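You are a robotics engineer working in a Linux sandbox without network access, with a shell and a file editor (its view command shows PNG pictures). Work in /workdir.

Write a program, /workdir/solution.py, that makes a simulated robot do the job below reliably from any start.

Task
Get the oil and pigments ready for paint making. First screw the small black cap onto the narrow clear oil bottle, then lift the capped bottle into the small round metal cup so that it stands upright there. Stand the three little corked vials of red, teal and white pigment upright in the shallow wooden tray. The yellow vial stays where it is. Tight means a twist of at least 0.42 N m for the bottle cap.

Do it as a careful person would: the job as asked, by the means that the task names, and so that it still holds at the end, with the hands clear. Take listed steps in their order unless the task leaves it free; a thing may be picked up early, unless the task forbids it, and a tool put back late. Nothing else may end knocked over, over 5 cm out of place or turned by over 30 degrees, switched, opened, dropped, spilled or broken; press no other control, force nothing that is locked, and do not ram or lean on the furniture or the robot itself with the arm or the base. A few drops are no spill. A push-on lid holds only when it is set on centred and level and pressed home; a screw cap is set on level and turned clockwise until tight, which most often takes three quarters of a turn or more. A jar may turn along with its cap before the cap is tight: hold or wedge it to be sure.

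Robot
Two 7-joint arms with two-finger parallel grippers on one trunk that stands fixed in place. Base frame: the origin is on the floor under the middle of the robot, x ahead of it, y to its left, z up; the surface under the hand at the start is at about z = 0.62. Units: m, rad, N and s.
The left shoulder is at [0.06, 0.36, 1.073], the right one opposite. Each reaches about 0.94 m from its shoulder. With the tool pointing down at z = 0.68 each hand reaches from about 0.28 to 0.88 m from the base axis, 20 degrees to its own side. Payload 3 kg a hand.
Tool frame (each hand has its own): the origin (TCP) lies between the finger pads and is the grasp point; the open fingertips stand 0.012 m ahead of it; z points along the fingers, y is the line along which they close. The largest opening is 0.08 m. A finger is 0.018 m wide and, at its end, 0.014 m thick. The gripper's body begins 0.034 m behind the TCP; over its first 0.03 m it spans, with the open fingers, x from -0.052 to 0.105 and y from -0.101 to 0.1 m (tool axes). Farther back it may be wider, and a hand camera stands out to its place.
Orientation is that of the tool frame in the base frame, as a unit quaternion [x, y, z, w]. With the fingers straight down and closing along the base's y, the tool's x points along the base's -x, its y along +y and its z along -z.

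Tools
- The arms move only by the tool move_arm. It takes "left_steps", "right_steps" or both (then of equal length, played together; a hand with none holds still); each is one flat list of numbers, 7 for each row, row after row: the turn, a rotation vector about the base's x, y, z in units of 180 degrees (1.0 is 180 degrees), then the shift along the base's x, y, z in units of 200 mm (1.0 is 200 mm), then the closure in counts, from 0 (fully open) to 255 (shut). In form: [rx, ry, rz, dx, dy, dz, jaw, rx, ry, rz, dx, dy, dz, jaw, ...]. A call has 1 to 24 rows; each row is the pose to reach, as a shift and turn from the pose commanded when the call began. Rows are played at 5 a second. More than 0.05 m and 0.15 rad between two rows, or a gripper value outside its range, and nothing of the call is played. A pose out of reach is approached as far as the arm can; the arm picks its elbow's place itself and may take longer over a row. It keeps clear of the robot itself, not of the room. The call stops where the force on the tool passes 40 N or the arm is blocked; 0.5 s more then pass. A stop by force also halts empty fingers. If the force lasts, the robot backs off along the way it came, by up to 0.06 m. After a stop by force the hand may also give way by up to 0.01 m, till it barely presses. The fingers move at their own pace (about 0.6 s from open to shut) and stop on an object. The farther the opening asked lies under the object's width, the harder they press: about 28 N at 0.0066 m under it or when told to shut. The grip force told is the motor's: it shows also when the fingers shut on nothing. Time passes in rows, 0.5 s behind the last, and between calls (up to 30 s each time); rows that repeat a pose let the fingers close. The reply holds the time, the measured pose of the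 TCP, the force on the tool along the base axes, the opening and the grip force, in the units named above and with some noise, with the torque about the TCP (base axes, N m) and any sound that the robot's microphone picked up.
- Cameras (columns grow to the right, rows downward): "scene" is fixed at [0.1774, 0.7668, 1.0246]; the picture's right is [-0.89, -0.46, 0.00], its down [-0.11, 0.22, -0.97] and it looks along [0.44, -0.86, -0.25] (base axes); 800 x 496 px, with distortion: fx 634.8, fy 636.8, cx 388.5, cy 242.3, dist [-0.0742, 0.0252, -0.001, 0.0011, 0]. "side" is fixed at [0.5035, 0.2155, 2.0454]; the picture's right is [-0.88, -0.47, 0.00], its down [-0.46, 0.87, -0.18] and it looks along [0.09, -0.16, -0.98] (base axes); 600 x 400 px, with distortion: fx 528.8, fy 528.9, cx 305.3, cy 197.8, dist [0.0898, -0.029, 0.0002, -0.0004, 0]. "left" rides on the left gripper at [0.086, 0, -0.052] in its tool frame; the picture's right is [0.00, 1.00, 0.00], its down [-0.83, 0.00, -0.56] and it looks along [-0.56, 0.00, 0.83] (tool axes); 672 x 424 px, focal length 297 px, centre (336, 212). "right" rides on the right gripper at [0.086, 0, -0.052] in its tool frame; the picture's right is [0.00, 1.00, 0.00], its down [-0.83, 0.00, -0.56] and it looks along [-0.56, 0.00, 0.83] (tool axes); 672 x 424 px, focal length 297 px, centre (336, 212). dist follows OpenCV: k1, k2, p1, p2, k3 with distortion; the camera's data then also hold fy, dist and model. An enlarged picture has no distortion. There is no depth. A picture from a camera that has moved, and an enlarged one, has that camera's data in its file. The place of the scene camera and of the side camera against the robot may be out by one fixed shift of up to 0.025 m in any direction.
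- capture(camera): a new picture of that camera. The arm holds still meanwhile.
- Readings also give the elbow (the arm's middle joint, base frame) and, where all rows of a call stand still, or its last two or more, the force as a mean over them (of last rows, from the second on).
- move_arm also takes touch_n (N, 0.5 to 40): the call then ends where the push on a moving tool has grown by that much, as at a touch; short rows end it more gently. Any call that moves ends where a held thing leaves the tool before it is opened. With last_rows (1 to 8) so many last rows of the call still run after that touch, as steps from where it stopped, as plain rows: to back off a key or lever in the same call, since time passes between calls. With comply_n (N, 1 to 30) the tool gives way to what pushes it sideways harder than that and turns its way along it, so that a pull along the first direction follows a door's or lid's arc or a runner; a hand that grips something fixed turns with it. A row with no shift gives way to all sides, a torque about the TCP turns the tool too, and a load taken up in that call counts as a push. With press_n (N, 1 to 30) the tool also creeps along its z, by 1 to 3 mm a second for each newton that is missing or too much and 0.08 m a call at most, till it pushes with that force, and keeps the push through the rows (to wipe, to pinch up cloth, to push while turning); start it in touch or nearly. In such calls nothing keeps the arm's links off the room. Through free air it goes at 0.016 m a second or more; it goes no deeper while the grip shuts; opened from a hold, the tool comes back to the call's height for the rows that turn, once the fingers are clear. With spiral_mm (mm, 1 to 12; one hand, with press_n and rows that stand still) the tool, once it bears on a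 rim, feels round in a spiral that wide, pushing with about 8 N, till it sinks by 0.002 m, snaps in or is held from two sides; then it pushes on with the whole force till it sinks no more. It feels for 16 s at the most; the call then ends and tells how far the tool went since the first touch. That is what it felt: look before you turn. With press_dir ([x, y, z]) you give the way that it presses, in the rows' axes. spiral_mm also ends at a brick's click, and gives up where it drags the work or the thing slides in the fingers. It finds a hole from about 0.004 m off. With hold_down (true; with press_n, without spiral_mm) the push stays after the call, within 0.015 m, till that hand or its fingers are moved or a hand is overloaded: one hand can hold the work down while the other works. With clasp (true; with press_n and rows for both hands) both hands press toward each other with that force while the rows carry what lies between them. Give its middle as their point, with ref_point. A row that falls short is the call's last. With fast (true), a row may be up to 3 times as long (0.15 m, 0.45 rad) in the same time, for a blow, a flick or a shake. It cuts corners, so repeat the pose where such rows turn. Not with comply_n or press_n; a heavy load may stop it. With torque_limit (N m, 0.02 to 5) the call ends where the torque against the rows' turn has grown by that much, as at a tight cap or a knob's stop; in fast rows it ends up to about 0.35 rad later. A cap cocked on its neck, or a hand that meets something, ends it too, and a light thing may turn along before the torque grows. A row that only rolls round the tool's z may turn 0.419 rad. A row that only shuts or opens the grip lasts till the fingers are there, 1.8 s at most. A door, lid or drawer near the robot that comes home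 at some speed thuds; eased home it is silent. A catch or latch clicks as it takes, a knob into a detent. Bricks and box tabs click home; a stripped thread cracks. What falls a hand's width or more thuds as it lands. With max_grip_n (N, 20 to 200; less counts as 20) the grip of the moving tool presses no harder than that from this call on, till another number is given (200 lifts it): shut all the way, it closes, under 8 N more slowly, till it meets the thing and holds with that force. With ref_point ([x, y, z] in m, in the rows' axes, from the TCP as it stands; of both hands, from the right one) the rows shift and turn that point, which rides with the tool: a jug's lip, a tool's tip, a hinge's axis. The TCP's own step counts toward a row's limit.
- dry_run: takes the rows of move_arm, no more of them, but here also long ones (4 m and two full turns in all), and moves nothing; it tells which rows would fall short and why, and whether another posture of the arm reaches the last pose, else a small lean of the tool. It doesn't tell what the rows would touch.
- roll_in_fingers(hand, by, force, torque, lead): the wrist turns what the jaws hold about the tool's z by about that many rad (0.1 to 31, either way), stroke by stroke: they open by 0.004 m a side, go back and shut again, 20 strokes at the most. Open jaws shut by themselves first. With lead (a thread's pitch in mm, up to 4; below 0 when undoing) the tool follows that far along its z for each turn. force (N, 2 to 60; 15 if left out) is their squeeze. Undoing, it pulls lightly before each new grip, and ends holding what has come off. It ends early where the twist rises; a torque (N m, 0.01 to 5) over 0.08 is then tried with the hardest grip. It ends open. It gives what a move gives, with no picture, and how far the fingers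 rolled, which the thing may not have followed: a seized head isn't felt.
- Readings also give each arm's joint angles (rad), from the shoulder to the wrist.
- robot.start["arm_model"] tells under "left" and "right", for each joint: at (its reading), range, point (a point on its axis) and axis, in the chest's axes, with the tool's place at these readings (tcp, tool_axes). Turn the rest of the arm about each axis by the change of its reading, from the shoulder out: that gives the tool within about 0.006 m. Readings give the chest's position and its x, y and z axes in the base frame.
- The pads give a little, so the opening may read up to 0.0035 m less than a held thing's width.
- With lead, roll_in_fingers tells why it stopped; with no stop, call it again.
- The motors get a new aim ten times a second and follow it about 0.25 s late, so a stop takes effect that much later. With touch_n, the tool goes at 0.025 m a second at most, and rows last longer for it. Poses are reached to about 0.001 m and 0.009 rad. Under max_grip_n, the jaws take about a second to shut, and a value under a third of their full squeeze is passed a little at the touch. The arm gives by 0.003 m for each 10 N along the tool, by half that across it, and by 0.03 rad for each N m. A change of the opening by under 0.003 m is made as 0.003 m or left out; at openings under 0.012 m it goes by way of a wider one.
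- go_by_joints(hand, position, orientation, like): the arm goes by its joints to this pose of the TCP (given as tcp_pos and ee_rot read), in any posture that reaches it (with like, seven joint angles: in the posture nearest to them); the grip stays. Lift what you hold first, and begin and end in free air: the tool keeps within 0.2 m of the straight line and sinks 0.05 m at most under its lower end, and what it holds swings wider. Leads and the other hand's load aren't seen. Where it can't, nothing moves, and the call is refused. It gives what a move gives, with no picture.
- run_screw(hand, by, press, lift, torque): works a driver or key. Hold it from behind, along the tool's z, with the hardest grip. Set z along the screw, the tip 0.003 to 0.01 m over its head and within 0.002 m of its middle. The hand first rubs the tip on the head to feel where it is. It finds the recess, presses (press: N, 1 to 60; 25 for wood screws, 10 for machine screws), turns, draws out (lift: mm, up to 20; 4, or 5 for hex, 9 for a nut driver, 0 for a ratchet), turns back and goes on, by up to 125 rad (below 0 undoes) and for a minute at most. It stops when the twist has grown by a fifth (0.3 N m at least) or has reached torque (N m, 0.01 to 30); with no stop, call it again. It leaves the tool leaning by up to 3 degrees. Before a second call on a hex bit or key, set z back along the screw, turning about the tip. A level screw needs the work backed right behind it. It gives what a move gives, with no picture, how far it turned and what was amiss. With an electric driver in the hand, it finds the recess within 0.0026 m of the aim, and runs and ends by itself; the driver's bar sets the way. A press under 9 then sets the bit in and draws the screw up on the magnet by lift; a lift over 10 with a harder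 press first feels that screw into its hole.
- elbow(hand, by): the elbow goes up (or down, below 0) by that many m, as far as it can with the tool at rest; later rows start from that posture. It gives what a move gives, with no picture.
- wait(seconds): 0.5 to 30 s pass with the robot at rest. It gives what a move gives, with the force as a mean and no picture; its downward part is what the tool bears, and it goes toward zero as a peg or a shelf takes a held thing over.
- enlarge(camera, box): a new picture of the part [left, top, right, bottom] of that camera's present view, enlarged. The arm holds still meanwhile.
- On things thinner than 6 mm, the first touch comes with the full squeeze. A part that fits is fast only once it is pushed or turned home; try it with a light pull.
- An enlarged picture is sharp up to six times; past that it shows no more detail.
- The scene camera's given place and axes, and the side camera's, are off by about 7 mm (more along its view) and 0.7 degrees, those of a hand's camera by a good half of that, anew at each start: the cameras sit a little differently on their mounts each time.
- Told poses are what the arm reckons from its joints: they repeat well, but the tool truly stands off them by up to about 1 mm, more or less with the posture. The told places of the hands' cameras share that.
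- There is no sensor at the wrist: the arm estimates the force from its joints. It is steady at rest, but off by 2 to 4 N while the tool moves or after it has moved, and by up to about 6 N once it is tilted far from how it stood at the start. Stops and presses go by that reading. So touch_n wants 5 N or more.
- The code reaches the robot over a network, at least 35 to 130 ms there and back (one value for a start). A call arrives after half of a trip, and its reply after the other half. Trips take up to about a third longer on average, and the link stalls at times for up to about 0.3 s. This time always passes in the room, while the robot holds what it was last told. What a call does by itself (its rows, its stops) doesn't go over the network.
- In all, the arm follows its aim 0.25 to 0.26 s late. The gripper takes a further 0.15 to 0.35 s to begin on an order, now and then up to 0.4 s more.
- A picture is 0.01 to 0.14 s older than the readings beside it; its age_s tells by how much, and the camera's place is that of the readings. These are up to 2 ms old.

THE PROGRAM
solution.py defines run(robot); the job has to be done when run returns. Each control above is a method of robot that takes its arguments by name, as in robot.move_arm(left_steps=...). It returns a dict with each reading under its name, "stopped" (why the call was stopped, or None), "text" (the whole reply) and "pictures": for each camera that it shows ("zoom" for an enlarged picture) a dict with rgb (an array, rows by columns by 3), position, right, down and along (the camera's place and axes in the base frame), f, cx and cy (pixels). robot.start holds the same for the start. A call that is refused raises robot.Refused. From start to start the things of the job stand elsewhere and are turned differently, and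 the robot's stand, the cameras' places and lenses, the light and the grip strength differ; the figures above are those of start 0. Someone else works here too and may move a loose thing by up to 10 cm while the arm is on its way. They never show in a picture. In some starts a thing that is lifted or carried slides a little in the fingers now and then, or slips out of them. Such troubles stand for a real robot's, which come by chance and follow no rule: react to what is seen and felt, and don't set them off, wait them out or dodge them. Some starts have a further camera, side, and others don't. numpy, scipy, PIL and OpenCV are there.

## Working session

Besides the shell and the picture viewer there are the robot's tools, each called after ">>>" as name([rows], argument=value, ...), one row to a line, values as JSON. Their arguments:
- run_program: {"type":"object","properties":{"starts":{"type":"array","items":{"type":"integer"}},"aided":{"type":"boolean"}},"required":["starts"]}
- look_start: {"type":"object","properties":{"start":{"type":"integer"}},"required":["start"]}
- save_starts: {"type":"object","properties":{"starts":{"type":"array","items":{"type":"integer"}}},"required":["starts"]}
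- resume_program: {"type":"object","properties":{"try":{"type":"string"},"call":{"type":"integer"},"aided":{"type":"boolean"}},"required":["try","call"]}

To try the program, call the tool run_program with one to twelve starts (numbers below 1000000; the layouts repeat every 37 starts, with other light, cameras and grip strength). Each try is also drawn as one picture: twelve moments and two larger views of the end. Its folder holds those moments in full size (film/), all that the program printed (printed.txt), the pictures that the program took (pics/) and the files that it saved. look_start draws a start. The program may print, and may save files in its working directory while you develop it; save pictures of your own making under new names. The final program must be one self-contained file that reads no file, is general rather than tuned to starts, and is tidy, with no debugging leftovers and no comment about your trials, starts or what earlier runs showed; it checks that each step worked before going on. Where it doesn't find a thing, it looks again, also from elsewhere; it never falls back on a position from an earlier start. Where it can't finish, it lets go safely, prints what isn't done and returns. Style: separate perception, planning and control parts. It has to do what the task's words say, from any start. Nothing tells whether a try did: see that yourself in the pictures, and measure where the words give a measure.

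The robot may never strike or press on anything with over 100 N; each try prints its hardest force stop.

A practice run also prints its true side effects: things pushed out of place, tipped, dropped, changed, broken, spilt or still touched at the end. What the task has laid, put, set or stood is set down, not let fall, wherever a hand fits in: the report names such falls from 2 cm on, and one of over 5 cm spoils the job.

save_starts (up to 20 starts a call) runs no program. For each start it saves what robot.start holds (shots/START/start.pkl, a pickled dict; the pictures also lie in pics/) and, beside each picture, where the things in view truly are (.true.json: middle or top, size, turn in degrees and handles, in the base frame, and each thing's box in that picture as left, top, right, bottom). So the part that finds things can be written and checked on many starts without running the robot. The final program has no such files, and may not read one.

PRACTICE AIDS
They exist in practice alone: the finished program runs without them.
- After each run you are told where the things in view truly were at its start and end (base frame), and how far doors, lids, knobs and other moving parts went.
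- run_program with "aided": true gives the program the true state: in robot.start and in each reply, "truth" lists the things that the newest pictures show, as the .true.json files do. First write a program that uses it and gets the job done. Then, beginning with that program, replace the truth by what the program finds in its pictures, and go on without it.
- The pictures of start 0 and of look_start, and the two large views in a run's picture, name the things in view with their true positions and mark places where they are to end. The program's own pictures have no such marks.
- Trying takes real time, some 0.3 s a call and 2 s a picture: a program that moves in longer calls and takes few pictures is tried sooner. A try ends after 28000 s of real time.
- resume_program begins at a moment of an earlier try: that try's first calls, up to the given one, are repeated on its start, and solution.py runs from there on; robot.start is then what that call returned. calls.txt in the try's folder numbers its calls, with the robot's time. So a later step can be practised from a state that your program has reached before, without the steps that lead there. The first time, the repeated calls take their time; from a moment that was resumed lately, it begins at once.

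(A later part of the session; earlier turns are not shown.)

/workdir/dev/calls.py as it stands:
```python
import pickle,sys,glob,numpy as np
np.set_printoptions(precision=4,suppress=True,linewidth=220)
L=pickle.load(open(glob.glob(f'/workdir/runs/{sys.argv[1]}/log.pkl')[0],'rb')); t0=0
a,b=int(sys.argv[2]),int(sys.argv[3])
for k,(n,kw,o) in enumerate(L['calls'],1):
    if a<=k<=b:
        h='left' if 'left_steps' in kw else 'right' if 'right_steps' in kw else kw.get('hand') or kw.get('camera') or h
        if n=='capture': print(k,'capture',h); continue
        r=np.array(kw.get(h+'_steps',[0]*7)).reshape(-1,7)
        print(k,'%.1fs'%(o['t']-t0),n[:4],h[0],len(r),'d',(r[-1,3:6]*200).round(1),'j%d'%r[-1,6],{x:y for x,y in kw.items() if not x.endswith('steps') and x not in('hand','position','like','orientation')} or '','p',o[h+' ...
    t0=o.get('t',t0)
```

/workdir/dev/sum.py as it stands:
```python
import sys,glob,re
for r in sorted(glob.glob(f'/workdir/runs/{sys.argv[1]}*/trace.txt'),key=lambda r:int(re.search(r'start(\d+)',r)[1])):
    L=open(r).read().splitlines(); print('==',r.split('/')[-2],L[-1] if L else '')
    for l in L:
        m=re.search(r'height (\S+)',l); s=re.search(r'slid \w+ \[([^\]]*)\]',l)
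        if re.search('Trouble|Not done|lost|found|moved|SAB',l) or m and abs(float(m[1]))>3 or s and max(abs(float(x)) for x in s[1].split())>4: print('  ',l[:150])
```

>>> run_program(starts=[101,102,103,104,105,106,107,108,109,110,111,112])

```text
start 101: the program ran to its end; ended at 288 s after 164 calls; force stops 0; side effects: none; picture: runs/023_start101/film.png
truly, at the start (base frame, m): linseed oil bottle middle [0.635, 0.439, 0.704], turned -58.0 degrees; medium cup middle [0.75, 0.16, 0.65], turned 0.0 degrees; pigment vial middle [0.52, -0.064, 0.648], turned -53.0 degrees; vial tray middle [0.854, 0.031, 0.635], turned -6.0 degrees; pigment vial middle [0.731, -0.006, 0.648], turned 73.0 degrees; pigment vial middle [0.746, -0.243, 0.648], turned -138.0 degrees; desk fan vanes middle [0.855, 0.357, 0.885], turned to 0.0 degrees (shut 0.0, open 180.0); blue paint swatch middle [0.493, 0.71, 0.852], turned -90.0 degrees; bottle cap middle [0.61, 0.16, 0.628], turned 0.0 degrees; pigment vial middle [0.79, -0.2, 0.648], turned 0.0 degrees; desk fan speed dial middle [0.829, 0.348, 0.667], turned to 0.0 degrees (shut 0.0, open 120.0); light box dimmer dial middle [0.566, 0.77, 0.895], turned to 0.0 degrees (shut 0.0, open 120.0); desk fan middle [0.895, 0.372, 0.819], turned -70.0 degrees
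truly, at the end (base frame, m): linseed oil bottle middle [0.75, 0.159, 0.712], turned -73.0 degrees; medium cup middle [0.75, 0.16, 0.65], turned 0.0 degrees; pigment vial middle [0.801, 0.08, 0.653], turned -98.0 degrees; vial tray middle [0.855, 0.03, 0.635], turned -5.0 degrees; pigment vial middle [0.825, 0.021, 0.653], turned 73.0 degrees; pigment vial middle [0.793, -0.004, 0.653], turned -137.0 degrees; track light switch middle [0.426, -0.734, 1.1], turned to -7.0 degrees (shut -7.0, open 7.0); studio light switch middle [0.38, -0.734, 1.1], turned to 7.0 degrees (shut -7.0, open 7.0); wet room light switch middle [0.334, -0.734, 1.1], turned to 7.0 degrees (shut -7.0, open 7.0); blue paint swatch middle [0.493, 0.71, 0.852], turned -90.0 degrees
truly, parts that move: desk fan vanes turns from 0 (shut) to 180 (open) degrees: 0 at the start, 0 to 0 on the way, 0 at the end; desk fan speed dial turns from 0 (shut) to 120 (open) degrees: 0 at the start, 0 to 0 on the way, 0 at the end; light box dimmer dial turns from 0 (shut) to 120 (open) degrees: 0 at the start, 0 to 0 on the way, 0 at the end; track light switch turns from -7 (shut) to 7 (open) degrees: -7 at the start, -7 to -7 on the way, -7 at the end; studio light switch turns from -7 (shut) to 7 (open) degrees: 7 at the start, 7 to 7 on the way, 7 at the end; wet room light switch turns from -7 (shut) to 7 (open) degrees: 7 at the start, 7 to 7 on the way, 7 at the end; top plan chest drawer slides from 0 (shut) to 613 (open) mm: 0 at the start, 0 to 0 on the way, 0 at the end; second plan chest drawer slides from 0 (shut) to 613 (open) mm: 0 at the start, 0 to 0 on the way, 0 at the end
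#152 Trouble: the white is not to be seen where it was
#164 END views 51 sim 288 real 1090

start 102: the program ran to its end; ended at 298 s after 164 calls; force stops 0; side effects: none; picture: runs/023_start102/film.png
truly, at the start (base frame, m): linseed oil bottle middle [0.625, 0.259, 0.704], turned -162.0 degrees; medium cup middle [0.831, 0.097, 0.65], turned 96.0 degrees; pigment vial middle [0.484, -0.242, 0.648], turned -170.0 degrees; vial tray middle [0.773, -0.061, 0.635], turned 23.0 degrees; pigment vial middle [0.506, 0.038, 0.648], turned 167.0 degrees; pigment vial middle [0.561, -0.074, 0.648], turned -55.0 degrees; bottle cap middle [0.56, 0.11, 0.628], turned 0.0 degrees; desk fan vanes middle [0.805, 0.307, 0.885], turned to 0.0 degrees (shut 0.0, open 180.0); pigment vial middle [0.74, -0.25, 0.648], turned 0.0 degrees; blue paint swatch middle [0.443, 0.66, 0.852], turned -90.0 degrees; desk fan speed dial middle [0.779, 0.298, 0.667], turned to 0.0 degrees (shut 0.0, open 120.0); radio volume knob middle [0.871, -0.352, 0.676], turned to 0.0 degrees (shut 0.0, open 270.0); radio middle [0.922, -0.3, 0.716], turned -90.0 degrees; radio tuning knob middle [0.871, -0.399, 0.676], turned to 0.0 degrees (shut 0.0, open 270.0); desk fan middle [0.845, 0.322, 0.819], turned -70.0 degrees
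truly, at the end (base frame, m): linseed oil bottle middle [0.83, 0.098, 0.712], turned -178.0 degrees; medium cup middle [0.831, 0.097, 0.65], turned 96.0 degrees; pigment vial middle [0.772, -0.093, 0.653], turned -138.0 degrees; vial tray middle [0.773, -0.061, 0.635], turned 23.0 degrees; pigment vial middle [0.729, -0.066, 0.653], turned 153.0 degrees; pigment vial middle [0.781, -0.044, 0.653], turned -55.0 degrees; blue paint swatch middle [0.443, 0.66, 0.852], turned -90.0 degrees; desk fan vanes middle [0.805, 0.307, 0.885], turned to 0.0 degrees (shut 0.0, open 180.0); light box dimmer dial middle [0.516, 0.72, 0.895], turned to 0.0 degrees (shut 0.0, open 120.0)
truly, parts that move: desk fan vanes turns from 0 (shut) to 180 (open) degrees: 0 at the start, 0 to 0 on the way, 0 at the end; desk fan speed dial turns from 0 (shut) to 120 (open) degrees: 0 at the start, 0 to 0 on the way, 0 at the end; radio volume knob turns from 0 (shut) to 270 (open) degrees: 0 at the start, 0 to 0 on the way, 0 at the end; radio tuning knob turns from 0 (shut) to 270 (open) degrees: 0 at the start, 0 to 0 on the way, 0 at the end; top plan chest drawer slides from 0 (shut) to 613 (open) mm: 0 at the start, 0 to 0 on the way, 0 at the end; light box dimmer dial turns from 0 (shut) to 120 (open) degrees: 0 at the start, 0 to 0 on the way, 0 at the end; second plan chest drawer slides from 0 (shut) to 613 (open) mm: 0 at the start, 0 to 0 on the way, 0 at the end; third plan chest drawer slides from 0 (shut) to 613 (open) mm: 0 at the start, 0 to 0 on the way, 0 at the end
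#164 END views 48 sim 298 real 1144

start 103: the program ran to its end; ended at 330 s after 172 calls; force stops 0; side effects: none; picture: runs/023_start103/film.png
truly, at the start (base frame, m): linseed oil bottle middle [0.676, 0.281, 0.704], turned 117.0 degrees; medium cup middle [0.75, 0.11, 0.65], turned 0.0 degrees; pigment vial middle [0.433, -0.152, 0.648], turned 71.0 degrees; vial tray middle [0.831, -0.059, 0.635], turned 164.0 degrees; pigment vial middle [0.551, 0.058, 0.648], turned 166.0 degrees; pigment vial middle [0.615, -0.065, 0.648], turned 79.0 degrees; blue paint swatch middle [0.493, 0.66, 0.852], turned -90.0 degrees; desk fan vanes middle [0.855, 0.307, 0.885], turned to 0.0 degrees (shut 0.0, open 180.0); bottle cap middle [0.61, 0.11, 0.628], turned 0.0 degrees; pigment vial middle [0.79, -0.25, 0.648], turned 0.0 degrees; light box dimmer dial middle [0.566, 0.72, 0.895], turned to 0.0 degrees (shut 0.0, open 120.0); top plan chest drawer middle [0.649, 0.02, 0.532], slid to 0.0 (shut 0.0, open 0.613)
truly, at the end (base frame, m): linseed oil bottle middle [0.75, 0.111, 0.712], turned 105.0 degrees; medium cup middle [0.75, 0.11, 0.65], turned 0.0 degrees; pigment vial middle [0.796, -0.078, 0.653], turned 10.0 degrees; vial tray middle [0.831, -0.059, 0.635], turned 164.0 degrees; pigment vial middle [0.789, -0.048, 0.653], turned 152.0 degrees; pigment vial middle [0.832, -0.059, 0.653], turned 109.0 degrees; blue paint swatch middle [0.493, 0.66, 0.852], turned -90.0 degrees; light box dimmer dial middle [0.566, 0.72, 0.895], turned to 0.0 degrees (shut 0.0, open 120.0)
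truly, parts that move: desk fan vanes turns from 0 (shut) to 180 (open) degrees: 0 at the start, 0 to 0 on the way, 0 at the end; light box dimmer dial turns from 0 (shut) to 120 (open) degrees: 0 at the start, 0 to 0 on the way, 0 at the end; top plan chest drawer slides from 0 (shut) to 613 (open) mm: 0 at the start, 0 to 0 on the way, 0 at the end; desk fan speed dial turns from 0 (shut) to 120 (open) degrees: 0 at the start, 0 to 0 on the way, 0 at the end; second plan chest drawer slides from 0 (shut) to 613 (open) mm: 0 at the start, 0 to 0 on the way, 0 at the end; third plan chest drawer slides from 0 (shut) to 613 (open) mm: 0 at the start, 0 to 0 on the way, 0 at the end; fourth plan chest drawer slides from 0 (shut) to 613 (open) mm: 0 at the start, 0 to 0 on the way, 0 at the end; radio volume knob turns from 0 (shut) to 270 (open) degrees: 0 at the start, 0 to 0 on the way, 0 at the end
#26 Trouble: the bottle slipped out of the fingers
#125 Trouble: the white is not to be seen where it was
#172 END views 53 sim 330 real 1351

start 104: the program ran to its end; ended at 119 s after 114 calls; force stops 0; side effects: none; picture: runs/023_start104/film.png
truly, at the start (base frame, m): linseed oil bottle middle [0.579, 0.402, 0.704], turned -153.0 degrees; medium cup middle [0.601, 0.25, 0.65], turned 123.0 degrees; pigment vial middle [0.637, -0.199, 0.648], turned -72.0 degrees; vial tray middle [0.834, -0.004, 0.635], turned -150.0 degrees; pigment vial middle [0.746, -0.228, 0.648], turned 46.0 degrees; pigment vial middle [0.654, -0.076, 0.648], turned -96.0 degrees; desk fan vanes middle [0.855, 0.357, 0.885], turned to 0.0 degrees (shut 0.0, open 180.0); bottle cap middle [0.61, 0.16, 0.628], turned 0.0 degrees; desk fan speed dial middle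 [0.829, 0.348, 0.667], turned to 0.0 degrees (shut 0.0, open 120.0); pigment vial middle [0.79, -0.2, 0.648], turned 0.0 degrees
truly, at the end (base frame, m): linseed oil bottle middle [0.462, 0.367, 0.704], turned -154.0 degrees; medium cup middle [0.601, 0.25, 0.65], turned 123.0 degrees; pigment vial middle [0.637, -0.199, 0.648], turned -72.0 degrees; vial tray middle [0.834, -0.004, 0.635], turned -150.0 degrees; pigment vial middle [0.746, -0.228, 0.648], turned 46.0 degrees; pigment vial middle [0.654, -0.076, 0.648], turned -96.0 degrees; bottle cap middle [0.605, 0.162, 0.628], turned 0.0 degrees; top plan chest drawer middle [0.649, 0.07, 0.532], slid to 0.0 (shut 0.0, open 0.613); second plan chest drawer middle [0.649, 0.07, 0.431], slid to 0.0 (shut 0.0, open 0.613); desk fan speed dial middle [0.829, 0.348, 0.667], turned to 0.0 degrees (shut 0.0, open 120.0); desk fan middle [0.895, 0.372, 0.819], turned -70.0 degrees; desk fan vanes middle [0.855, 0.357, 0.885], turned to 0.0 degrees (shut 0.0, open 180.0); third plan chest drawer middle [0.649, 0.07, 0.33], slid to 0.0 (shut 0.0, open 0.613); pigment vial middle [0.79, -0.2, 0.648], turned 0.0 degrees; desk fan cord middle [1.05, 0.241, 0.649]
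truly, parts that move: desk fan vanes turns from 0 (shut) to 180 (open) degrees: 0 at the start, 0 to 0 on the way, 0 at the end; desk fan speed dial turns from 0 (shut) to 120 (open) degrees: 0 at the start, 0 to 0 on the way, 0 at the end; track light switch turns from -7 (shut) to 7 (open) degrees: -7 at the start, -7 to -7 on the way, -7 at the end; studio light switch turns from -7 (shut) to 7 (open) degrees: 7 at the start, 7 to 7 on the way, 7 at the end; wet room light switch turns from -7 (shut) to 7 (open) degrees: 7 at the start, 7 to 7 on the way, 7 at the end; top plan chest drawer slides from 0 (shut) to 613 (open) mm: 0 at the start, 0 to 0 on the way, 0 at the end; second plan chest drawer slides from 0 (shut) to 613 (open) mm: 0 at the start, 0 to 0 on the way, 0 at the end; third plan chest drawer slides from 0 (shut) to 613 (open) mm: 0 at the start, 0 to 0 on the way, 0 at the end
ound no way there; nothing moved
#55 Trouble: it found no way there; nothing moved
#55 Trouble: it found no way there; nothing moved
#55 Trouble: it found no way there; nothing moved
#55 Trouble: it found no way there; nothing moved
#55 Trouble: it found no way there; nothing moved
#55 Trouble: it found no way there; nothing moved
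#55 Trouble: it found no way there; nothing moved
#55 Trouble: it found no way there; nothing moved
#55 Trouble: it found no way there; nothing moved
#55 Trouble: it found no way there; nothing moved
#55 Trouble: it found no way there; nothing moved
#55 Trouble: it found no way there; nothing moved
#55 Trouble: it found no way there; nothing moved
#55 Trouble: it found no way there; nothing moved
#55 Trouble: it found no way there; nothing moved
#55 Trouble: it found no way there; nothing moved
#55 Trouble: it found no way there; nothing moved
#55 Trouble: it found no way there; nothing moved
#55 Trouble: it found no way there; nothing moved
#55 Trouble: it found no way there; nothing moved
#55 Trouble: it found no way there; nothing moved
#55 Trouble: it found no way there; nothing moved
#55 Trouble: it found no way there; nothing moved
#55 Trouble: it found no way there; nothing moved
#55 Trouble: it found no way there; nothing moved
#55 Trouble: it found no way there; nothing moved
#55 Trouble: it found no way there; nothing moved
#55 Trouble: it found no way there; nothing moved
#55 Trouble: it found no way there; nothing moved
#55 Trouble: it found no way there; nothing moved
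#55 Trouble: it found no way there; nothing moved
#55 Trouble: it found no way there; nothing moved
#55 Trouble: it found no way there; nothing moved
#55 Trouble: it found no way there; nothing moved
#55 Trouble: it found no way there; nothing moved
#55 Trouble: it found no way there; nothing moved
#55 Trouble: it found no way there; nothing moved
#55 Trouble: it found no way there; nothing moved
#55 Trouble: it found no way there; nothing moved
#55 Trouble: it found no way there; nothing moved
#55 Trouble: it found no way there; nothing moved
#55 Trouble: it found no way there; nothing moved
#55 Trouble: it found no way there; nothing moved
#55 Trouble: it found no way there; nothing moved
#55 Not done: the cap is not tight on the bottle
#55 Not done: the bottle does not stand in the cup
#55 Not done: vials that do not stand in the tray: red, teal, white
#55 Not done: the hands are not back and the work is not checked
#55 END views 19 sim 108 real 513

start 105: the program ran to its end; ended at 313 s after 165 calls; force stops 0; side effects: none; picture: runs/023_start105/film.png
truly, at the start (base frame, m): linseed oil bottle middle [0.686, 0.453, 0.704], turned 15.0 degrees; medium cup middle [0.648, 0.275, 0.65], turned 65.0 degrees; pigment vial middle [0.537, -0.043, 0.648], turned -86.0 degrees; vial tray middle [0.778, -0.011, 0.635], turned -25.0 degrees; pigment vial middle [0.467, -0.079, 0.648], turned -101.0 degrees; pigment vial middle [0.573, -0.281, 0.648], turned 68.0 degrees; desk fan vanes middle [0.855, 0.357, 0.885], turned to 0.0 degrees (shut 0.0, open 180.0); blue paint swatch middle [0.493, 0.71, 0.852], turned -90.0 degrees; desk fan middle [0.895, 0.372, 0.819], turned -70.0 degrees; desk fan speed dial middle [0.829, 0.348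, 0.667], turned to 0.0 degrees (shut 0.0, open 120.0); bottle cap middle [0.61, 0.16, 0.628], turned 0.0 degrees; pigment vial middle [0.79, -0.2, 0.648], turned 0.0 degrees
truly, at the end (base frame, m): linseed oil bottle middle [0.648, 0.276, 0.712], turned -14.0 degrees; medium cup middle [0.648, 0.275, 0.65], turned 65.0 degrees; pigment vial middle [0.784, 0.002, 0.653], turned -115.0 degrees; vial tray middle [0.778, -0.011, 0.635], turned -25.0 degrees; pigment vial middle [0.778, -0.044, 0.653], turned -118.0 degrees; pigment vial middle [0.739, 0.007, 0.653], turned 98.0 degrees; bottle cap middle [0.648, 0.276, 0.792], turned 161.0 degrees; studio light switch middle [0.38, -0.734, 1.1], turned to 7.0 degrees (shut -7.0, open 7.0); wet room light switch middle [0.334, -0.734, 1.1], turned to 7.0 degrees (shut -7.0, open 7.0); blue paint swatch middle [0.493, 0.71, 0.852], turned -90.0 degrees
truly, parts that move: desk fan vanes turns from 0 (shut) to 180 (open) degrees: 0 at the start, 0 to 0 on the way, 0 at the end; desk fan speed dial turns from 0 (shut) to 120 (open) degrees: 0 at the start, 0 to 0 on the way, 0 at the end; track light switch turns from -7 (shut) to 7 (open) degrees: -7 at the start, -7 to -7 on the way, -7 at the end; studio light switch turns from -7 (shut) to 7 (open) degrees: 7 at the start, 7 to 7 on the way, 7 at the end; wet room light switch turns from -7 (shut) to 7 (open) degrees: 7 at the start, 7 to 7 on the way, 7 at the end; top plan chest drawer slides from 0 (shut) to 613 (open) mm: 0 at the start, 0 to 0 on the way, 0 at the end; second plan chest drawer slides from 0 (shut) to 613 (open) mm: 0 at the start, 0 to 0 on the way, 0 at the end; third plan chest drawer slides from 0 (shut) to 613 (open) mm: 0 at the start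, 0 to 0 on the way, 0 at the end
#165 END views 49 sim 312 real 1190

start 106: the program ran to its end; ended at 360 s after 178 calls; force stops 0; side effects: none; picture: runs/023_start106/film.png
truly, at the start (base frame, m): linseed oil bottle middle [0.544, 0.297, 0.704], turned 38.0 degrees; medium cup middle [0.634, 0.025, 0.65], turned 48.0 degrees; pigment vial middle [0.726, 0.152, 0.648], turned 15.0 degrees; vial tray middle [0.826, -0.112, 0.635], turned 101.0 degrees; pigment vial middle [0.456, -0.089, 0.648], turned 158.0 degrees; pigment vial middle [0.57, -0.406, 0.648], turned 177.0 degrees; desk fan vanes middle [0.905, 0.307, 0.885], turned to 0.0 degrees (shut 0.0, open 180.0); bottle cap middle [0.66, 0.11, 0.628], turned 0.0 degrees; pigment vial middle [0.84, -0.25, 0.648], turned 0.0 degrees; top plan chest drawer middle [0.699, 0.02, 0.532], slid to 0.0 (shut 0.0, open 0.613)
truly, at the end (base frame, m): linseed oil bottle middle [0.634, 0.024, 0.712], turned 22.0 degrees; medium cup middle [0.634, 0.025, 0.65], turned 48.0 degrees; pigment vial middle [0.818, -0.144, 0.653], turned 42.0 degrees; vial tray middle [0.826, -0.112, 0.635], turned 101.0 degrees; pigment vial middle [0.842, -0.109, 0.653], turned -112.0 degrees; pigment vial middle [0.796, -0.102, 0.653], turned -124.0 degrees; studio light switch middle [0.43, -0.784, 1.1], turned to 7.0 degrees (shut -7.0, open 7.0); wet room light switch middle [0.384, -0.784, 1.1], turned to 7.0 degrees (shut -7.0, open 7.0); track light switch middle [0.476, -0.784, 1.1], turned to -7.0 degrees (shut -7.0, open 7.0)
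truly, parts that move: desk fan vanes turns from 0 (shut) to 180 (open) degrees: 0 at the start, 0 to 0 on the way, 0 at the end; top plan chest drawer slides from 0 (shut) to 613 (open) mm: 0 at the start, 0 to 0 on the way, 0 at the end; studio light switch turns from -7 (shut) to 7 (open) degrees: 7 at the start, 7 to 7 on the way, 7 at the end; wet room light switch turns from -7 (shut) to 7 (open) degrees: 7 at the start, 7 to 7 on the way, 7 at the end; track light switch turns from -7 (shut) to 7 (open) degrees: -7 at the start, -7 to -7 on the way, -7 at the end; desk fan speed dial turns from 0 (shut) to 120 (open) degrees: 0 at the start, 0 to 0 on the way, 0 at the end; second plan chest drawer slides from 0 (shut) to 613 (open) mm: 0 at the start, 0 to 0 on the way, 0 at the end; third plan chest drawer slides from 0 (shut) to 613 (open) mm: 0 at the start, 0 to 0 on the way, 0 at the end
#178 END views 48 sim 360 real 1284

start 107: the program ran to its end; ended at 260 s after 154 calls; force stops 0; side effects: none; picture: runs/023_start107/film.png
truly, at the start (base frame, m): linseed oil bottle middle [0.524, 0.239, 0.704], turned 117.0 degrees; medium cup middle [0.679, 0.24, 0.65], turned 15.0 degrees; pigment vial middle [0.559, -0.2, 0.648], turned -120.0 degrees; vial tray middle [0.77, 0.001, 0.635], turned -66.0 degrees; pigment vial middle [0.845, -0.177, 0.648], turned -122.0 degrees; pigment vial middle [0.73, -0.287, 0.648], turned -175.0 degrees; pigment vial middle [0.79, -0.25, 0.648], turned 0.0 degrees; desk fan vanes middle [0.855, 0.307, 0.885], turned to 0.0 degrees (shut 0.0, open 180.0); radio volume knob middle [0.921, -0.352, 0.676], turned to 0.0 degrees (shut 0.0, open 270.0); radio tuning knob middle [0.921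, -0.399, 0.676], turned to 0.0 degrees (shut 0.0, open 270.0); radio middle [0.972, -0.3, 0.716], turned -90.0 degrees; bottle cap middle [0.61, 0.11, 0.628], turned 0.0 degrees; blue paint swatch middle [0.493, 0.66, 0.852], turned -90.0 degrees
truly, at the end (base frame, m): linseed oil bottle middle [0.678, 0.239, 0.712], turned 86.0 degrees; medium cup middle [0.679, 0.24, 0.65], turned 15.0 degrees; pigment vial middle [0.745, 0.022, 0.653], turned -105.0 degrees; vial tray middle [0.77, 0.001, 0.635], turned -65.0 degrees; pigment vial middle [0.784, 0.007, 0.653], turned -109.0 degrees; pigment vial middle [0.769, -0.032, 0.653], turned -159.0 degrees; bottle cap middle [0.678, 0.239, 0.792], turned 81.0 degrees; blue paint swatch middle [0.493, 0.66, 0.852], turned -90.0 degrees; light box dimmer dial middle [0.566, 0.72, 0.895], turned to 0.0 degrees (shut 0.0, open 120.0)
truly, parts that move: desk fan vanes turns from 0 (shut) to 180 (open) degrees: 0 at the start, 0 to 0 on the way, 0 at the end; radio volume knob turns from 0 (shut) to 270 (open) degrees: 0 at the start, 0 to 0 on the way, 0 at the end; radio tuning knob turns from 0 (shut) to 270 (open) degrees: 0 at the start, 0 to 0 on the way, 0 at the end; desk fan speed dial turns from 0 (shut) to 120 (open) degrees: 0 at the start, 0 to 0 on the way, 0 at the end; top plan chest drawer slides from 0 (shut) to 613 (open) mm: 0 at the start, 0 to 0 on the way, 0 at the end; light box dimmer dial turns from 0 (shut) to 120 (open) degrees: 0 at the start, 0 to 0 on the way, 0 at the end; second plan chest drawer slides from 0 (shut) to 613 (open) mm: 0 at the start, 0 to 0 on the way, 0 at the end; third plan chest drawer slides from 0 (shut) to 613 (open) mm: 0 at the start, 0 to 0 on the way, 0 at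 the end
#154 END views 44 sim 260 real 910

start 108: the program ran to its end; ended at 273 s after 151 calls; force stops 0; side effects: none; picture: runs/023_start108/film.png
truly, at the start (base frame, m): linseed oil bottle middle [0.589, 0.269, 0.704], turned 158.0 degrees; medium cup middle [0.864, 0.077, 0.65], turned -83.0 degrees; pigment vial middle [0.467, 0.034, 0.648], turned 86.0 degrees; vial tray middle [0.643, -0.102, 0.635], turned -20.0 degrees; pigment vial middle [0.707, -0.222, 0.648], turned -178.0 degrees; pigment vial middle [0.669, -0.44, 0.648], turned 106.0 degrees; desk fan vanes middle [0.855, 0.307, 0.885], turned to 0.0 degrees (shut 0.0, open 180.0); pigment vial middle [0.79, -0.25, 0.648], turned 0.0 degrees; bottle cap middle [0.61, 0.11, 0.628], turned 0.0 degrees; radio volume knob middle [0.921, -0.352, 0.676], turned to 0.0 degrees (shut 0.0, open 270.0); desk fan speed dial middle [0.829, 0.298, 0.667], turned to 0.0 degrees (shut 0.0, open 120.0); radio tuning knob middle [0.921, -0.399, 0.676], turned to 0.0 degrees (shut 0.0, open 270.0); desk fan middle [0.895, 0.322, 0.819], turned -70.0 degrees
truly, at the end (base frame, m): linseed oil bottle middle [0.862, 0.078, 0.712], turned 97.0 degrees; medium cup middle [0.864, 0.077, 0.65], turned -84.0 degrees; pigment vial middle [0.662, -0.095, 0.653], turned 58.0 degrees; vial tray middle [0.643, -0.102, 0.635], turned -20.0 degrees; pigment vial middle [0.646, -0.133, 0.653], turned 148.0 degrees; pigment vial middle [0.603, -0.087, 0.653], turned 152.0 degrees; blue paint swatch middle [0.493, 0.66, 0.852], turned -90.0 degrees; track light switch middle [0.426, -0.784, 1.1], turned to -7.0 degrees (shut -7.0, open 7.0); studio light switch middle [0.38, -0.784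, 1.1], turned to 7.0 degrees (shut -7.0, open 7.0)
truly, parts that move: desk fan vanes turns from 0 (shut) to 180 (open) degrees: 0 at the start, 0 to 0 on the way, 0 at the end; radio volume knob turns from 0 (shut) to 270 (open) degrees: 0 at the start, 0 to 0 on the way, 0 at the end; desk fan speed dial turns from 0 (shut) to 120 (open) degrees: 0 at the start, 0 to 0 on the way, 0 at the end; radio tuning knob turns from 0 (shut) to 270 (open) degrees: 0 at the start, 0 to 0 on the way, 0 at the end; track light switch turns from -7 (shut) to 7 (open) degrees: -7 at the start, -7 to -7 on the way, -7 at the end; studio light switch turns from -7 (shut) to 7 (open) degrees: 7 at the start, 7 to 7 on the way, 7 at the end; top plan chest drawer slides from 0 (shut) to 613 (open) mm: 0 at the start, 0 to 0 on the way, 0 at the end; second plan chest drawer slides from 0 (shut) to 613 (open) mm: 0 at the start, 0 to 0 on the way, 0 at the end
#151 END views 44 sim 273 real 1157

start 109: the program ran to its end; ended at 318 s after 160 calls; force stops 0; side effects: none; picture: runs/023_start109/film.png
truly, at the start (base frame, m): linseed oil bottle middle [0.68, 0.326, 0.704], turned 82.0 degrees; medium cup middle [0.75, 0.11, 0.65], turned 0.0 degrees; pigment vial middle [0.844, -0.004, 0.648], turned -151.0 degrees; vial tray middle [0.662, -0.054, 0.635], turned 2.0 degrees; pigment vial middle [0.677, -0.175, 0.648], turned 143.0 degrees; pigment vial middle [0.687, -0.299, 0.648], turned 104.0 degrees; bottle cap middle [0.61, 0.11, 0.628], turned 0.0 degrees; pigment vial middle [0.79, -0.25, 0.648], turned 0.0 degrees; desk fan vanes middle [0.855, 0.307, 0.885], turned to 0.0 degrees (shut 0.0, open 180.0)
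truly, at the end (base frame, m): linseed oil bottle middle [0.749, 0.111, 0.712], turned 39.0 degrees; medium cup middle [0.75, 0.11, 0.65], turned 0.0 degrees; pigment vial middle [0.705, -0.053, 0.653], turned -167.0 degrees; vial tray middle [0.662, -0.054, 0.635], turned 2.0 degrees; pigment vial middle [0.648, -0.083, 0.653], turned 159.0 degrees; pigment vial middle [0.647, -0.041, 0.653], turned 120.0 degrees; blue paint swatch middle [0.493, 0.66, 0.852], turned -90.0 degrees; light box dimmer dial middle [0.566, 0.72, 0.895], turned to 0.0 degrees (shut 0.0, open 120.0)
truly, parts that move: desk fan vanes turns from 0 (shut) to 180 (open) degrees: 0 at the start, 0 to 0 on the way, 0 at the end; desk fan speed dial turns from 0 (shut) to 120 (open) degrees: 0 at the start, 0 to 0 on the way, 0 at the end; top plan chest drawer slides from 0 (shut) to 613 (open) mm: 0 at the start, 0 to 0 on the way, 0 at the end; light box dimmer dial turns from 0 (shut) to 120 (open) degrees: 0 at the start, 0 to 0 on the way, 0 at the end; second plan chest drawer slides from 0 (shut) to 613 (open) mm: 0 at the start, 0 to 0 on the way, 0 at the end; track light switch turns from -7 (shut) to 7 (open) degrees: -7 at the start, -7 to -7 on the way, -7 at the end; studio light switch turns from -7 (shut) to 7 (open) degrees: 7 at the start, 7 to 7 on the way, 7 at the end; third plan chest drawer slides from 0 (shut) to 613 (open) mm: 0 at the start, 0 to 0 on the way, 0 at the end
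#160 END views 45 sim 318 real 1185

start 110: the program ran to its end; ended at 321 s after 186 calls; force stops 0; side effects: none; picture: runs/023_start110/film.png
truly, at the start (base frame, m): linseed oil bottle middle [0.631, 0.437, 0.704], turned 79.0 degrees; medium cup middle [0.877, -0.019, 0.65], turned -40.0 degrees; pigment vial middle [0.705, 0.068, 0.648], turned -4.0 degrees; vial tray middle [0.599, -0.041, 0.635], turned 93.0 degrees; pigment vial middle [0.482, -0.208, 0.648], turned -171.0 degrees; pigment vial middle [0.737, -0.21, 0.648], turned -117.0 degrees; desk fan vanes middle [0.855, 0.307, 0.885], turned to 0.0 degrees (shut 0.0, open 180.0); bottle cap middle [0.61, 0.11, 0.628], turned 0.0 degrees; blue paint swatch middle [0.493, 0.66, 0.852], turned -90.0 degrees
truly, at the end (base frame, m): linseed oil bottle middle [0.875, -0.017, 0.712], turned 16.0 degrees; medium cup middle [0.877, -0.019, 0.65], turned -40.0 degrees; pigment vial middle [0.628, -0.054, 0.653], turned -19.0 degrees; vial tray middle [0.599, -0.041, 0.635], turned 93.0 degrees; pigment vial middle [0.584, -0.056, 0.653], turned -155.0 degrees; pigment vial middle [0.597, 0.003, 0.653], turned -118.0 degrees; blue paint swatch middle [0.493, 0.66, 0.852], turned -90.0 degrees; light box dimmer dial middle [0.566, 0.72, 0.895], turned to 0.0 degrees (shut 0.0, open 120.0)
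truly, parts that move: desk fan vanes turns from 0 (shut) to 180 (open) degrees: 0 at the start, 0 to 0 on the way, 0 at the end; desk fan speed dial turns from 0 (shut) to 120 (open) degrees: 0 at the start, 0 to 0 on the way, 0 at the end; top plan chest drawer slides from 0 (shut) to 613 (open) mm: 0 at the start, 0 to 0 on the way, 0 at the end; light box dimmer dial turns from 0 (shut) to 120 (open) degrees: 0 at the start, 0 to 0 on the way, 0 at the end; second plan chest drawer slides from 0 (shut) to 613 (open) mm: 0 at the start, 0 to 0 on the way, 0 at the end; third plan chest drawer slides from 0 (shut) to 613 (open) mm: 0 at the start, 0 to 0 on the way, 0 at the end; radio volume knob turns from 0 (shut) to 270 (open) degrees: 0 at the start, 0 to 0 on the way, 0 at the end; fourth plan chest drawer slides from 0 (shut) to 613 (open) mm: 0 at the start, 0 to 0 on the way, 0 at the end
#90 Trouble: the cup is not to be seen where it was
#186 END views 58 sim 320 real 1272

start 111: the program ran to its end; ended at 302 s after 174 calls; force stops 0; side effects: none; picture: runs/023_start111/film.png
truly, at the start (base frame, m): linseed oil bottle middle [0.584, 0.334, 0.704], turned -26.0 degrees; medium cup middle [0.698, 0.042, 0.65], turned -111.0 degrees; pigment vial middle [0.504, -0.081, 0.648], turned -100.0 degrees; vial tray middle [0.89, -0.088, 0.635], turned 92.0 degrees; pigment vial middle [0.761, -0.191, 0.648], turned -97.0 degrees; pigment vial middle [0.561, -0.278, 0.648], turned 154.0 degrees; desk fan vanes middle [0.855, 0.257, 0.885], turned to 0.0 degrees (shut 0.0, open 180.0); pigment vial middle [0.79, -0.3, 0.648], turned 0.0 degrees; bottle cap middle [0.61, 0.06, 0.628], turned 0.0 degrees; blue paint swatch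 middle [0.493, 0.61, 0.852], turned -90.0 degrees; desk fan speed dial middle [0.829, 0.248, 0.667], turned to 0.0 degrees (shut 0.0, open 120.0); desk fan middle [0.895, 0.272, 0.819], turned -70.0 degrees
truly, at the end (base frame, m): linseed oil bottle middle [0.697, 0.041, 0.712], turned -57.0 degrees; medium cup middle [0.698, 0.042, 0.65], turned -111.0 degrees; pigment vial middle [0.848, -0.147, 0.653], turned -145.0 degrees; vial tray middle [0.89, -0.088, 0.635], turned 92.0 degrees; pigment vial middle [0.861, -0.101, 0.653], turned -95.0 degrees; pigment vial middle [0.847, -0.06, 0.653], turned -147.0 degrees; blue paint swatch middle [0.493, 0.61, 0.852], turned -90.0 degrees
truly, parts that move: desk fan vanes turns from 0 (shut) to 180 (open) degrees: 0 at the start, 0 to 0 on the way, 0 at the end; desk fan speed dial turns from 0 (shut) to 120 (open) degrees: 0 at the start, 0 to 0 on the way, 0 at the end; top plan chest drawer slides from 0 (shut) to 613 (open) mm: 0 at the start, 0 to 0 on the way, 0 at the end; second plan chest drawer slides from 0 (shut) to 613 (open) mm: 0 at the start, 0 to 0 on the way, 0 at the end; third plan chest drawer slides from 0 (shut) to 613 (open) mm: 0 at the start, 0 to 0 on the way, 0 at the end; radio volume knob turns from 0 (shut) to 270 (open) degrees: 0 at the start, 0 to 0 on the way, 0 at the end; radio tuning knob turns from 0 (shut) to 270 (open) degrees: 0 at the start, 0 to 0 on the way, 0 at the end; light box dimmer dial turns from 0 (shut) to 120 (open) degrees: 0 at the start, 0 to 0 on the way, 0 at the end
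#174 END views 45 sim 302 real 1106

start 112: the program ran to its end; ended at 301 s after 163 calls; force stops 0; side effects: none; picture: runs/023_start112/film.png
truly, at the start (base frame, m): linseed oil bottle middle [0.499, 0.283, 0.704], turned -112.0 degrees; medium cup middle [0.451, 0.134, 0.65], turned -15.0 degrees; pigment vial middle [0.503, -0.064, 0.648], turned 42.0 degrees; vial tray middle [0.86, -0.13, 0.635], turned 162.0 degrees; pigment vial middle [0.423, -0.044, 0.648], turned -85.0 degrees; pigment vial middle [0.36, -0.35, 0.648], turned 39.0 degrees; desk fan vanes middle [0.755, 0.207, 0.885], turned to 0.0 degrees (shut 0.0, open 180.0); desk fan middle [0.795, 0.222, 0.819], turned -70.0 degrees; desk fan speed dial middle [0.729, 0.198, 0.667], turned to 0.0 degrees (shut 0.0, open 120.0); blue paint swatch middle [0.393, 0.56, 0.852], turned -90.0 degrees; light box dimmer dial middle [0.466, 0.62, 0.895], turned to 0.0 degrees (shut 0.0, open 120.0); bottle cap middle [0.51, 0.01, 0.628], turned 0.0 degrees; pigment vial middle [0.69, -0.35, 0.648], turned 0.0 degrees
truly, at the end (base frame, m): linseed oil bottle middle [0.449, 0.134, 0.712], turned -98.0 degrees; medium cup middle [0.451, 0.134, 0.65], turned -15.0 degrees; pigment vial middle [0.86, -0.131, 0.653], turned 162.0 degrees; vial tray middle [0.86, -0.13, 0.635], turned 162.0 degrees; pigment vial middle [0.822, -0.104, 0.653], turned 21.0 degrees; pigment vial middle [0.825, -0.149, 0.653], turned -49.0 degrees; blue paint swatch middle [0.393, 0.56, 0.852], turned -90.0 degrees; light box dimmer dial middle [0.466, 0.62, 0.895], turned to 0.0 degrees (shut 0.0, open 120.0); bottle cap middle [0.449, 0.134, 0.792], turned 110.0 degrees; desk fan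 vanes middle [0.755, 0.207, 0.885], turned to 0.0 degrees (shut 0.0, open 180.0)
truly, parts that move: desk fan vanes turns from 0 (shut) to 180 (open) degrees: 0 at the start, 0 to 0 on the way, 0 at the end; desk fan speed dial turns from 0 (shut) to 120 (open) degrees: 0 at the start, 0 to 0 on the way, 0 at the end; light box dimmer dial turns from 0 (shut) to 120 (open) degrees: 0 at the start, 0 to 0 on the way, 0 at the end; top plan chest drawer slides from 0 (shut) to 613 (open) mm: 0 at the start, 0 to 0 on the way, 0 at the end; second plan chest drawer slides from 0 (shut) to 613 (open) mm: 0 at the start, 0 to 0 on the way, 0 at the end; third plan chest drawer slides from 0 (shut) to 613 (open) mm: 0 at the start, 0 to 0 on the way, 0 at the end; radio volume knob turns from 0 (shut) to 270 (open) degrees: 0 at the start, 0 to 0 on the way, 0 at the end; radio tuning knob turns from 0 (shut) to 270 (open) degrees: 0 at the start, 0 to 0 on the way, 0 at the end
#163 END views 44 sim 301 real 1194
```

```bash
cd /workdir && python3 dev/sum.py 023
```

```text
== 023_start101 #164 t288 END views 51 sim 288 real 1090
   #142 t260   v39 lost red
   #151 t272   v43 red found [0.802 0.083 0.654] [0. 0. 1.]
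   #152 t272 Trouble: the white is not to be seen where it was
   #158 t281   v47 white found [ 0.794 -0.007  0.654] [0. 0. 1.]
== 023_start102 #164 t298 END views 48 sim 298 real 1144
   #60 t114    height 8.9
== 023_start103 #172 t330 END views 53 sim 330 real 1351
   #26 t61 Trouble: the bottle slipped out of the fingers
   #30 t66   v13 bottle found [0.617 0.232 0.704] [0. 0. 1.]
   #67 t132    height 9.0
   #125 t247 Trouble: the white is not to be seen where it was
   #128 t252   v37 white found [ 0.832 -0.062  0.654] [0. 0. 1.]
== 023_start104 #55 t108 END views 19 sim 108 real 513
   #50 t101 Trouble: the cap slipped out of the fingers
   #55 t108 Trouble: it found no way there; nothing moved
   #55 t108 Trouble: it found no way there; nothing moved
   #55 t108 Trouble: it found no way there; nothing moved
   #55 t108 Trouble: it found no way there; nothing moved
   #55 t108 Trouble: it found no way there; nothing moved
   #55 t108 Trouble: it found no way there; nothing moved
   #55 t108 Trouble: it found no way there; nothing moved
   #55 t108 Trouble: it found no way there; nothing moved
   #55 t108 Trouble: it found no way there; nothing moved
   #55 t108 Trouble: it found no way there; nothing moved
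   #55 t108 Trouble: it found no way there; nothing moved
   #55 t108 Trouble: it found no way there; nothing moved
   #55 t108 Trouble: it found no way there; nothing moved
   #55 t108 Trouble: it found no way there; nothing moved
   #55 t108 Trouble: it found no way there; nothing moved
   #55 t108 Trouble: it found no way there; nothing moved
   #55 t108 Trouble: it found no way there; nothing moved
   #55 t108 Trouble: it found no way there; nothing moved
   #55 t108 Trouble: it found no way there; nothing moved
   #55 t108 Trouble: it found no way there; nothing moved
   #55 t108 Trouble: it found no way there; nothing moved
   #55 t108 Trouble: it found no way there; nothing moved
   #55 t108 Trouble: it found no way there; nothing moved
   #55 t108 Trouble: it found no way there; nothing moved
   #55 t108 Trouble: it found no way there; nothing moved
   #55 t108 Trouble: it found no way there; nothing moved
   #55 t108 Trouble: it found no way there; nothing moved
   #55 t108 Trouble: it found no way there; nothing moved
   #55 t108 Trouble: it found no way there; nothing moved
   #55 t108 Trouble: it found no way there; nothing moved
   #55 t108 Trouble: it found no way there; nothing moved
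   #55 t108 Trouble: it found no way there; nothing moved
   #55 t108 Trouble: it found no way there; nothing moved
   #55 t108 Trouble: it found no way there; nothing moved
   #55 t108 Trouble: it found no way there; nothing moved
   #55 t108 Trouble: it found no way there; nothing moved
   #55 t108 Trouble: it found no way there; nothing moved
   #55 t108 Trouble: it found no way there; nothing moved
   #55 t108 Trouble: it found no way there; nothing moved
   #55 t108 Trouble: it found no way there; nothing moved
   #55 t108 Trouble: it found no way there; nothing moved
   #55 t108 Trouble: it found no way there; nothing moved
   #55 t108 Trouble: it found no way there; nothing moved
   #55 t108 Trouble: it found no way there; nothing moved
   #55 t108 Trouble: it found no way there; nothing moved
   #55 t108 Trouble: it found no way there; nothing moved
   #55 t108 Trouble: it found no way there; nothing moved
   #55 t108 Trouble: it found no way there; nothing moved
   #55 t108 Trouble: it found no way there; nothing moved
   #55 t108 Trouble: it found no way there; nothing moved
   #55 t108 Trouble: it found no way there; nothing moved
   #55 t108 Trouble: it found no way there; nothing moved
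   #55 t108 Trouble: it found no way there; nothing moved
   #55 t108 Trouble: it found no way there; nothing moved
   #55 t108 Trouble: it found no way there; nothing moved
   #55 t108 Trouble: it found no way there; nothing moved
   #55 t108 Trouble: it found no way there; nothing moved
   #55 t108 Trouble: it found no way there; nothing moved
   #55 t108 Trouble: it found no way there; nothing moved
   #55 t108 Not done: the cap is not tight on the bottle
   #55 t108 Not done: the bottle does not stand in the cup
   #55 t108 Not done: vials that do not stand in the tray: red, teal, white
   #55 t108 Not done: the hands are not back and the work is not checked
== 023_start105 #165 t312 END views 49 sim 312 real 1190
   #27 t67    height 16.9
   #30 t70   v14 lost bottle
   #30 t70   v14 bottle found [0.544 0.287 0.704] [0. 0. 1.]
   #39 t96   v17 slid bottle [-4.5 -0.1 15.6] tilt 2
   #45 t102   v18 bottle moved 9.2 [0.532 0.277 0.704] [ 0. -0.  1.]
== 023_start106 #178 t360 END views 48 sim 360 real 1284
== 023_start107 #154 t260 END views 44 sim 260 real 910
== 023_start108 #151 t273 END views 44 sim 273 real 1157
   #55 t105    height 8.3
== 023_start109 #160 t318 END views 45 sim 318 real 1185
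   #55 t111    height 8.6
== 023_start110 #186 t320 END views 58 sim 320 real 1272
   #90 t172   v26 lost cup
   #90 t172 Trouble: the cup is not to be seen where it was
   #104 t189   v32 cup found [ 0.875 -0.017  0.65 ] [0. 0. 1.]
== 023_start111 #174 t302 END views 45 sim 302 real 1106
   #56 t109    height 7.7
== 023_start112 #163 t301 END views 44 sim 301 real 1194
```

```bash
cd /workdir && export OMP_NUM_THREADS=1 OPENBLAS_NUM_THREADS=1 && head -12 runs/023_start104/trace.txt && python3 dev/calls.py 023_start104 28 56 | cut -c1-260; sed -n 52,62p runs/023_start104/calls.txt | cut -c1-400
```

```text
#17 t20 pick bottle left tilt0 [0.579 0.402 0.781] c0.0
#27 t62 set_down left [0.462 0.367 0.62 ]
#29 t66    height 0.4
#33 t71 hold_bottle None right tilt-88 [0.46  0.364 0.688] c1.9
#42 t87 pick cap left tilt0 [0.609 0.161 0.634] c1.6
#50 t101 Trouble: the cap slipped out of the fingers
#55 t108 Trouble: it found no way there; nothing moved
#55 t108 overview
#55 t108 Trouble: it found no way there; nothing moved
#55 t108 Trouble: it found no way there; nothing moved
#55 t108 overview
#55 t108 Trouble: it found no way there; nothing moved
28 1.2s move l 2 d [ 0.  0. -6.] j255 {'touch_n': 7} p [0.4619, 0.3669, 0.7908] F [1.2, -1.1, -3.1] T [0.05, 0.17, 0.16] op 0.0278 
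29 2.5s move l 21 d [  0.   0. -30.] j255 {'touch_n': 5} p [0.462, 0.3676, 0.7814] F [0.4, -2.3, -2.1] T [0.28, 0.22, -0.07] op 0.0278 stopped in row 9 (left hand): the force on the tool changed by as much as w
30 1.0s move l 1 d [0. 0. 0.] j128  p [0.462, 0.3675, 0.7813] F [0.3, -2.2, 0.6] T [0.23, 0.21, -0.06] op 0.0397 
31 1.6s move l 5 d [ 0.  -0.6 74.6] j128  p [0.4614, 0.3661, 0.8554] F [-0.4, -0.1, 0.4] T [0.04, -0.03, -0.02] op 0.0397 
32 capture left
33 2.7s go_b l 1 d [0 0 0] j0  p [0.4204, 0.3396, 1.08] F [-1.0, 0.4, 2.3] T [-0.14, -0.19, -0.09] op 0.0397 
34 2.1s go_b r 1 d [0 0 0] j0  p [0.4762, -0.0524, 0.9976] F [0.8, 0.2, 0.0] T [-0.01, -0.05, 0.23] op 0.08 
35 2.1s go_b r 1 d [0 0 0] j0  p [0.4577, 0.1985, 0.9175] F [-1.3, -1.0, -0.5] T [0.0, -0.19, -0.21] op 0.08 
36 2.1s go_b r 1 d [0 0 0] j0  p [0.4334, 0.3163, 0.7781] F [-0.8, -0.2, -1.0] T [-0.06, -0.28, 0.07] op 0.08 
37 capture right
38 4.3s move r 16 d [ -0.9   0.8 -90. ] j0 {'touch_n': 10} p [0.4319, 0.3166, 0.6884] F [-0.6, -0.7, -2.3] T [0.21, -0.52, 0.15] op 0.08 
39 capture right
40 2.9s move r 10 d [27.2 47.1  0. ] j0 {'touch_n': 10} p [0.459, 0.3635, 0.6879] F [-1.5, -1.0, -2.7] T [0.17, -0.41, 0.12] op 0.08 
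41 capture right
42 1.9s move r 1 d [0. 0. 0.] j255  p [0.4594, 0.3637, 0.6881] F [-1.2, -1.2, -2.3] T [0.22, -0.43, 0.22] op 0.0629 
43 2.8s go_b l 1 d [0 0 0] j0  p [0.5617, 0.1785, 0.9589] F [0.9, 1.3, 1.7] T [0.0, 0.28, -0.11] op 0.0397 
44 1.9s go_b l 1 d [0 0 0] j0  p [0.6089, 0.162, 0.7091] F [-0.1, 0.2, -0.1] T [-0.05, 0.03, -0.14] op 0.0397 
45 capture left
46 4.5s move l 13 d [  0.6   0.3 -75. ] j82 {'touch_n': 10} p [0.6097, 0.162, 0.6341] F [0.0, -0.1, 0.9] T [-0.09, 0.09, -0.09] op 0.0536 
47 capture left
48 1.9s move l 1 d [0. 0. 0.] j255  p [0.6098, 0.162, 0.6342] F [-0.1, -0.1, 1.0] T [-0.13, 0.07, -0.1] op 0.0325 
49 1.7s move l 14 d [  0.   0. 198.] j255  p [0.61, 0.1616, 0.692] F [-0.7, -0.4, 0.4] T [-0.07, -0.03, 0.06] op 0.0 stopped in row 5 (left hand): the held thing left the tool; the commanded p
50 1.2s move l 3 d [0. 0. 0.] j255  p [0.61, 0.1616, 0.6918] F [-0.5, 0.4, 0.6] T [-0.08, -0.13, 0.08] op 0.0 
51 1.0s move l 1 d [0. 0. 0.] j216  p [0.61, 0.1617, 0.6918] F [-0.5, 0.4, 0.6] T [-0.06, -0.14, 0.1] op 0.0119 
52 1.0s move r 1 d [0. 0. 0.] j16  p [0.4589, 0.3639, 0.6882] F [-0.8, -0.8, -2.0] T [0.14, -0.29, 0.02] op 0.0751 
53 1.4s move r 4 d [-27.2 -47.1   0. ] j16  p [0.4316, 0.317, 0.6884] F [-0.7, -0.2, -2.2] T [0.07, -0.33, 0.13] op 0.0751 
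54 2.0s move r 7 d [ 0.9 -0.8 90. ] j16  p [0.4323, 0.3162, 0.7779] F [-0.7, -0.4, -0.7] T [-0.05, -0.41, -0.01] op 0.0751 
55 1.9s go_b r 1 d [0 0 0] j0  p [0.3844, 0.2286, 0.8293] F [-0.3, -0.8, -1.7] T [-0.04, -0.37, 0.03] op 0.0751 
52 102.6 s move_arm
53 104.0 s move_arm
54 106.0 s move_arm
55 107.9 s go_by_joints
```

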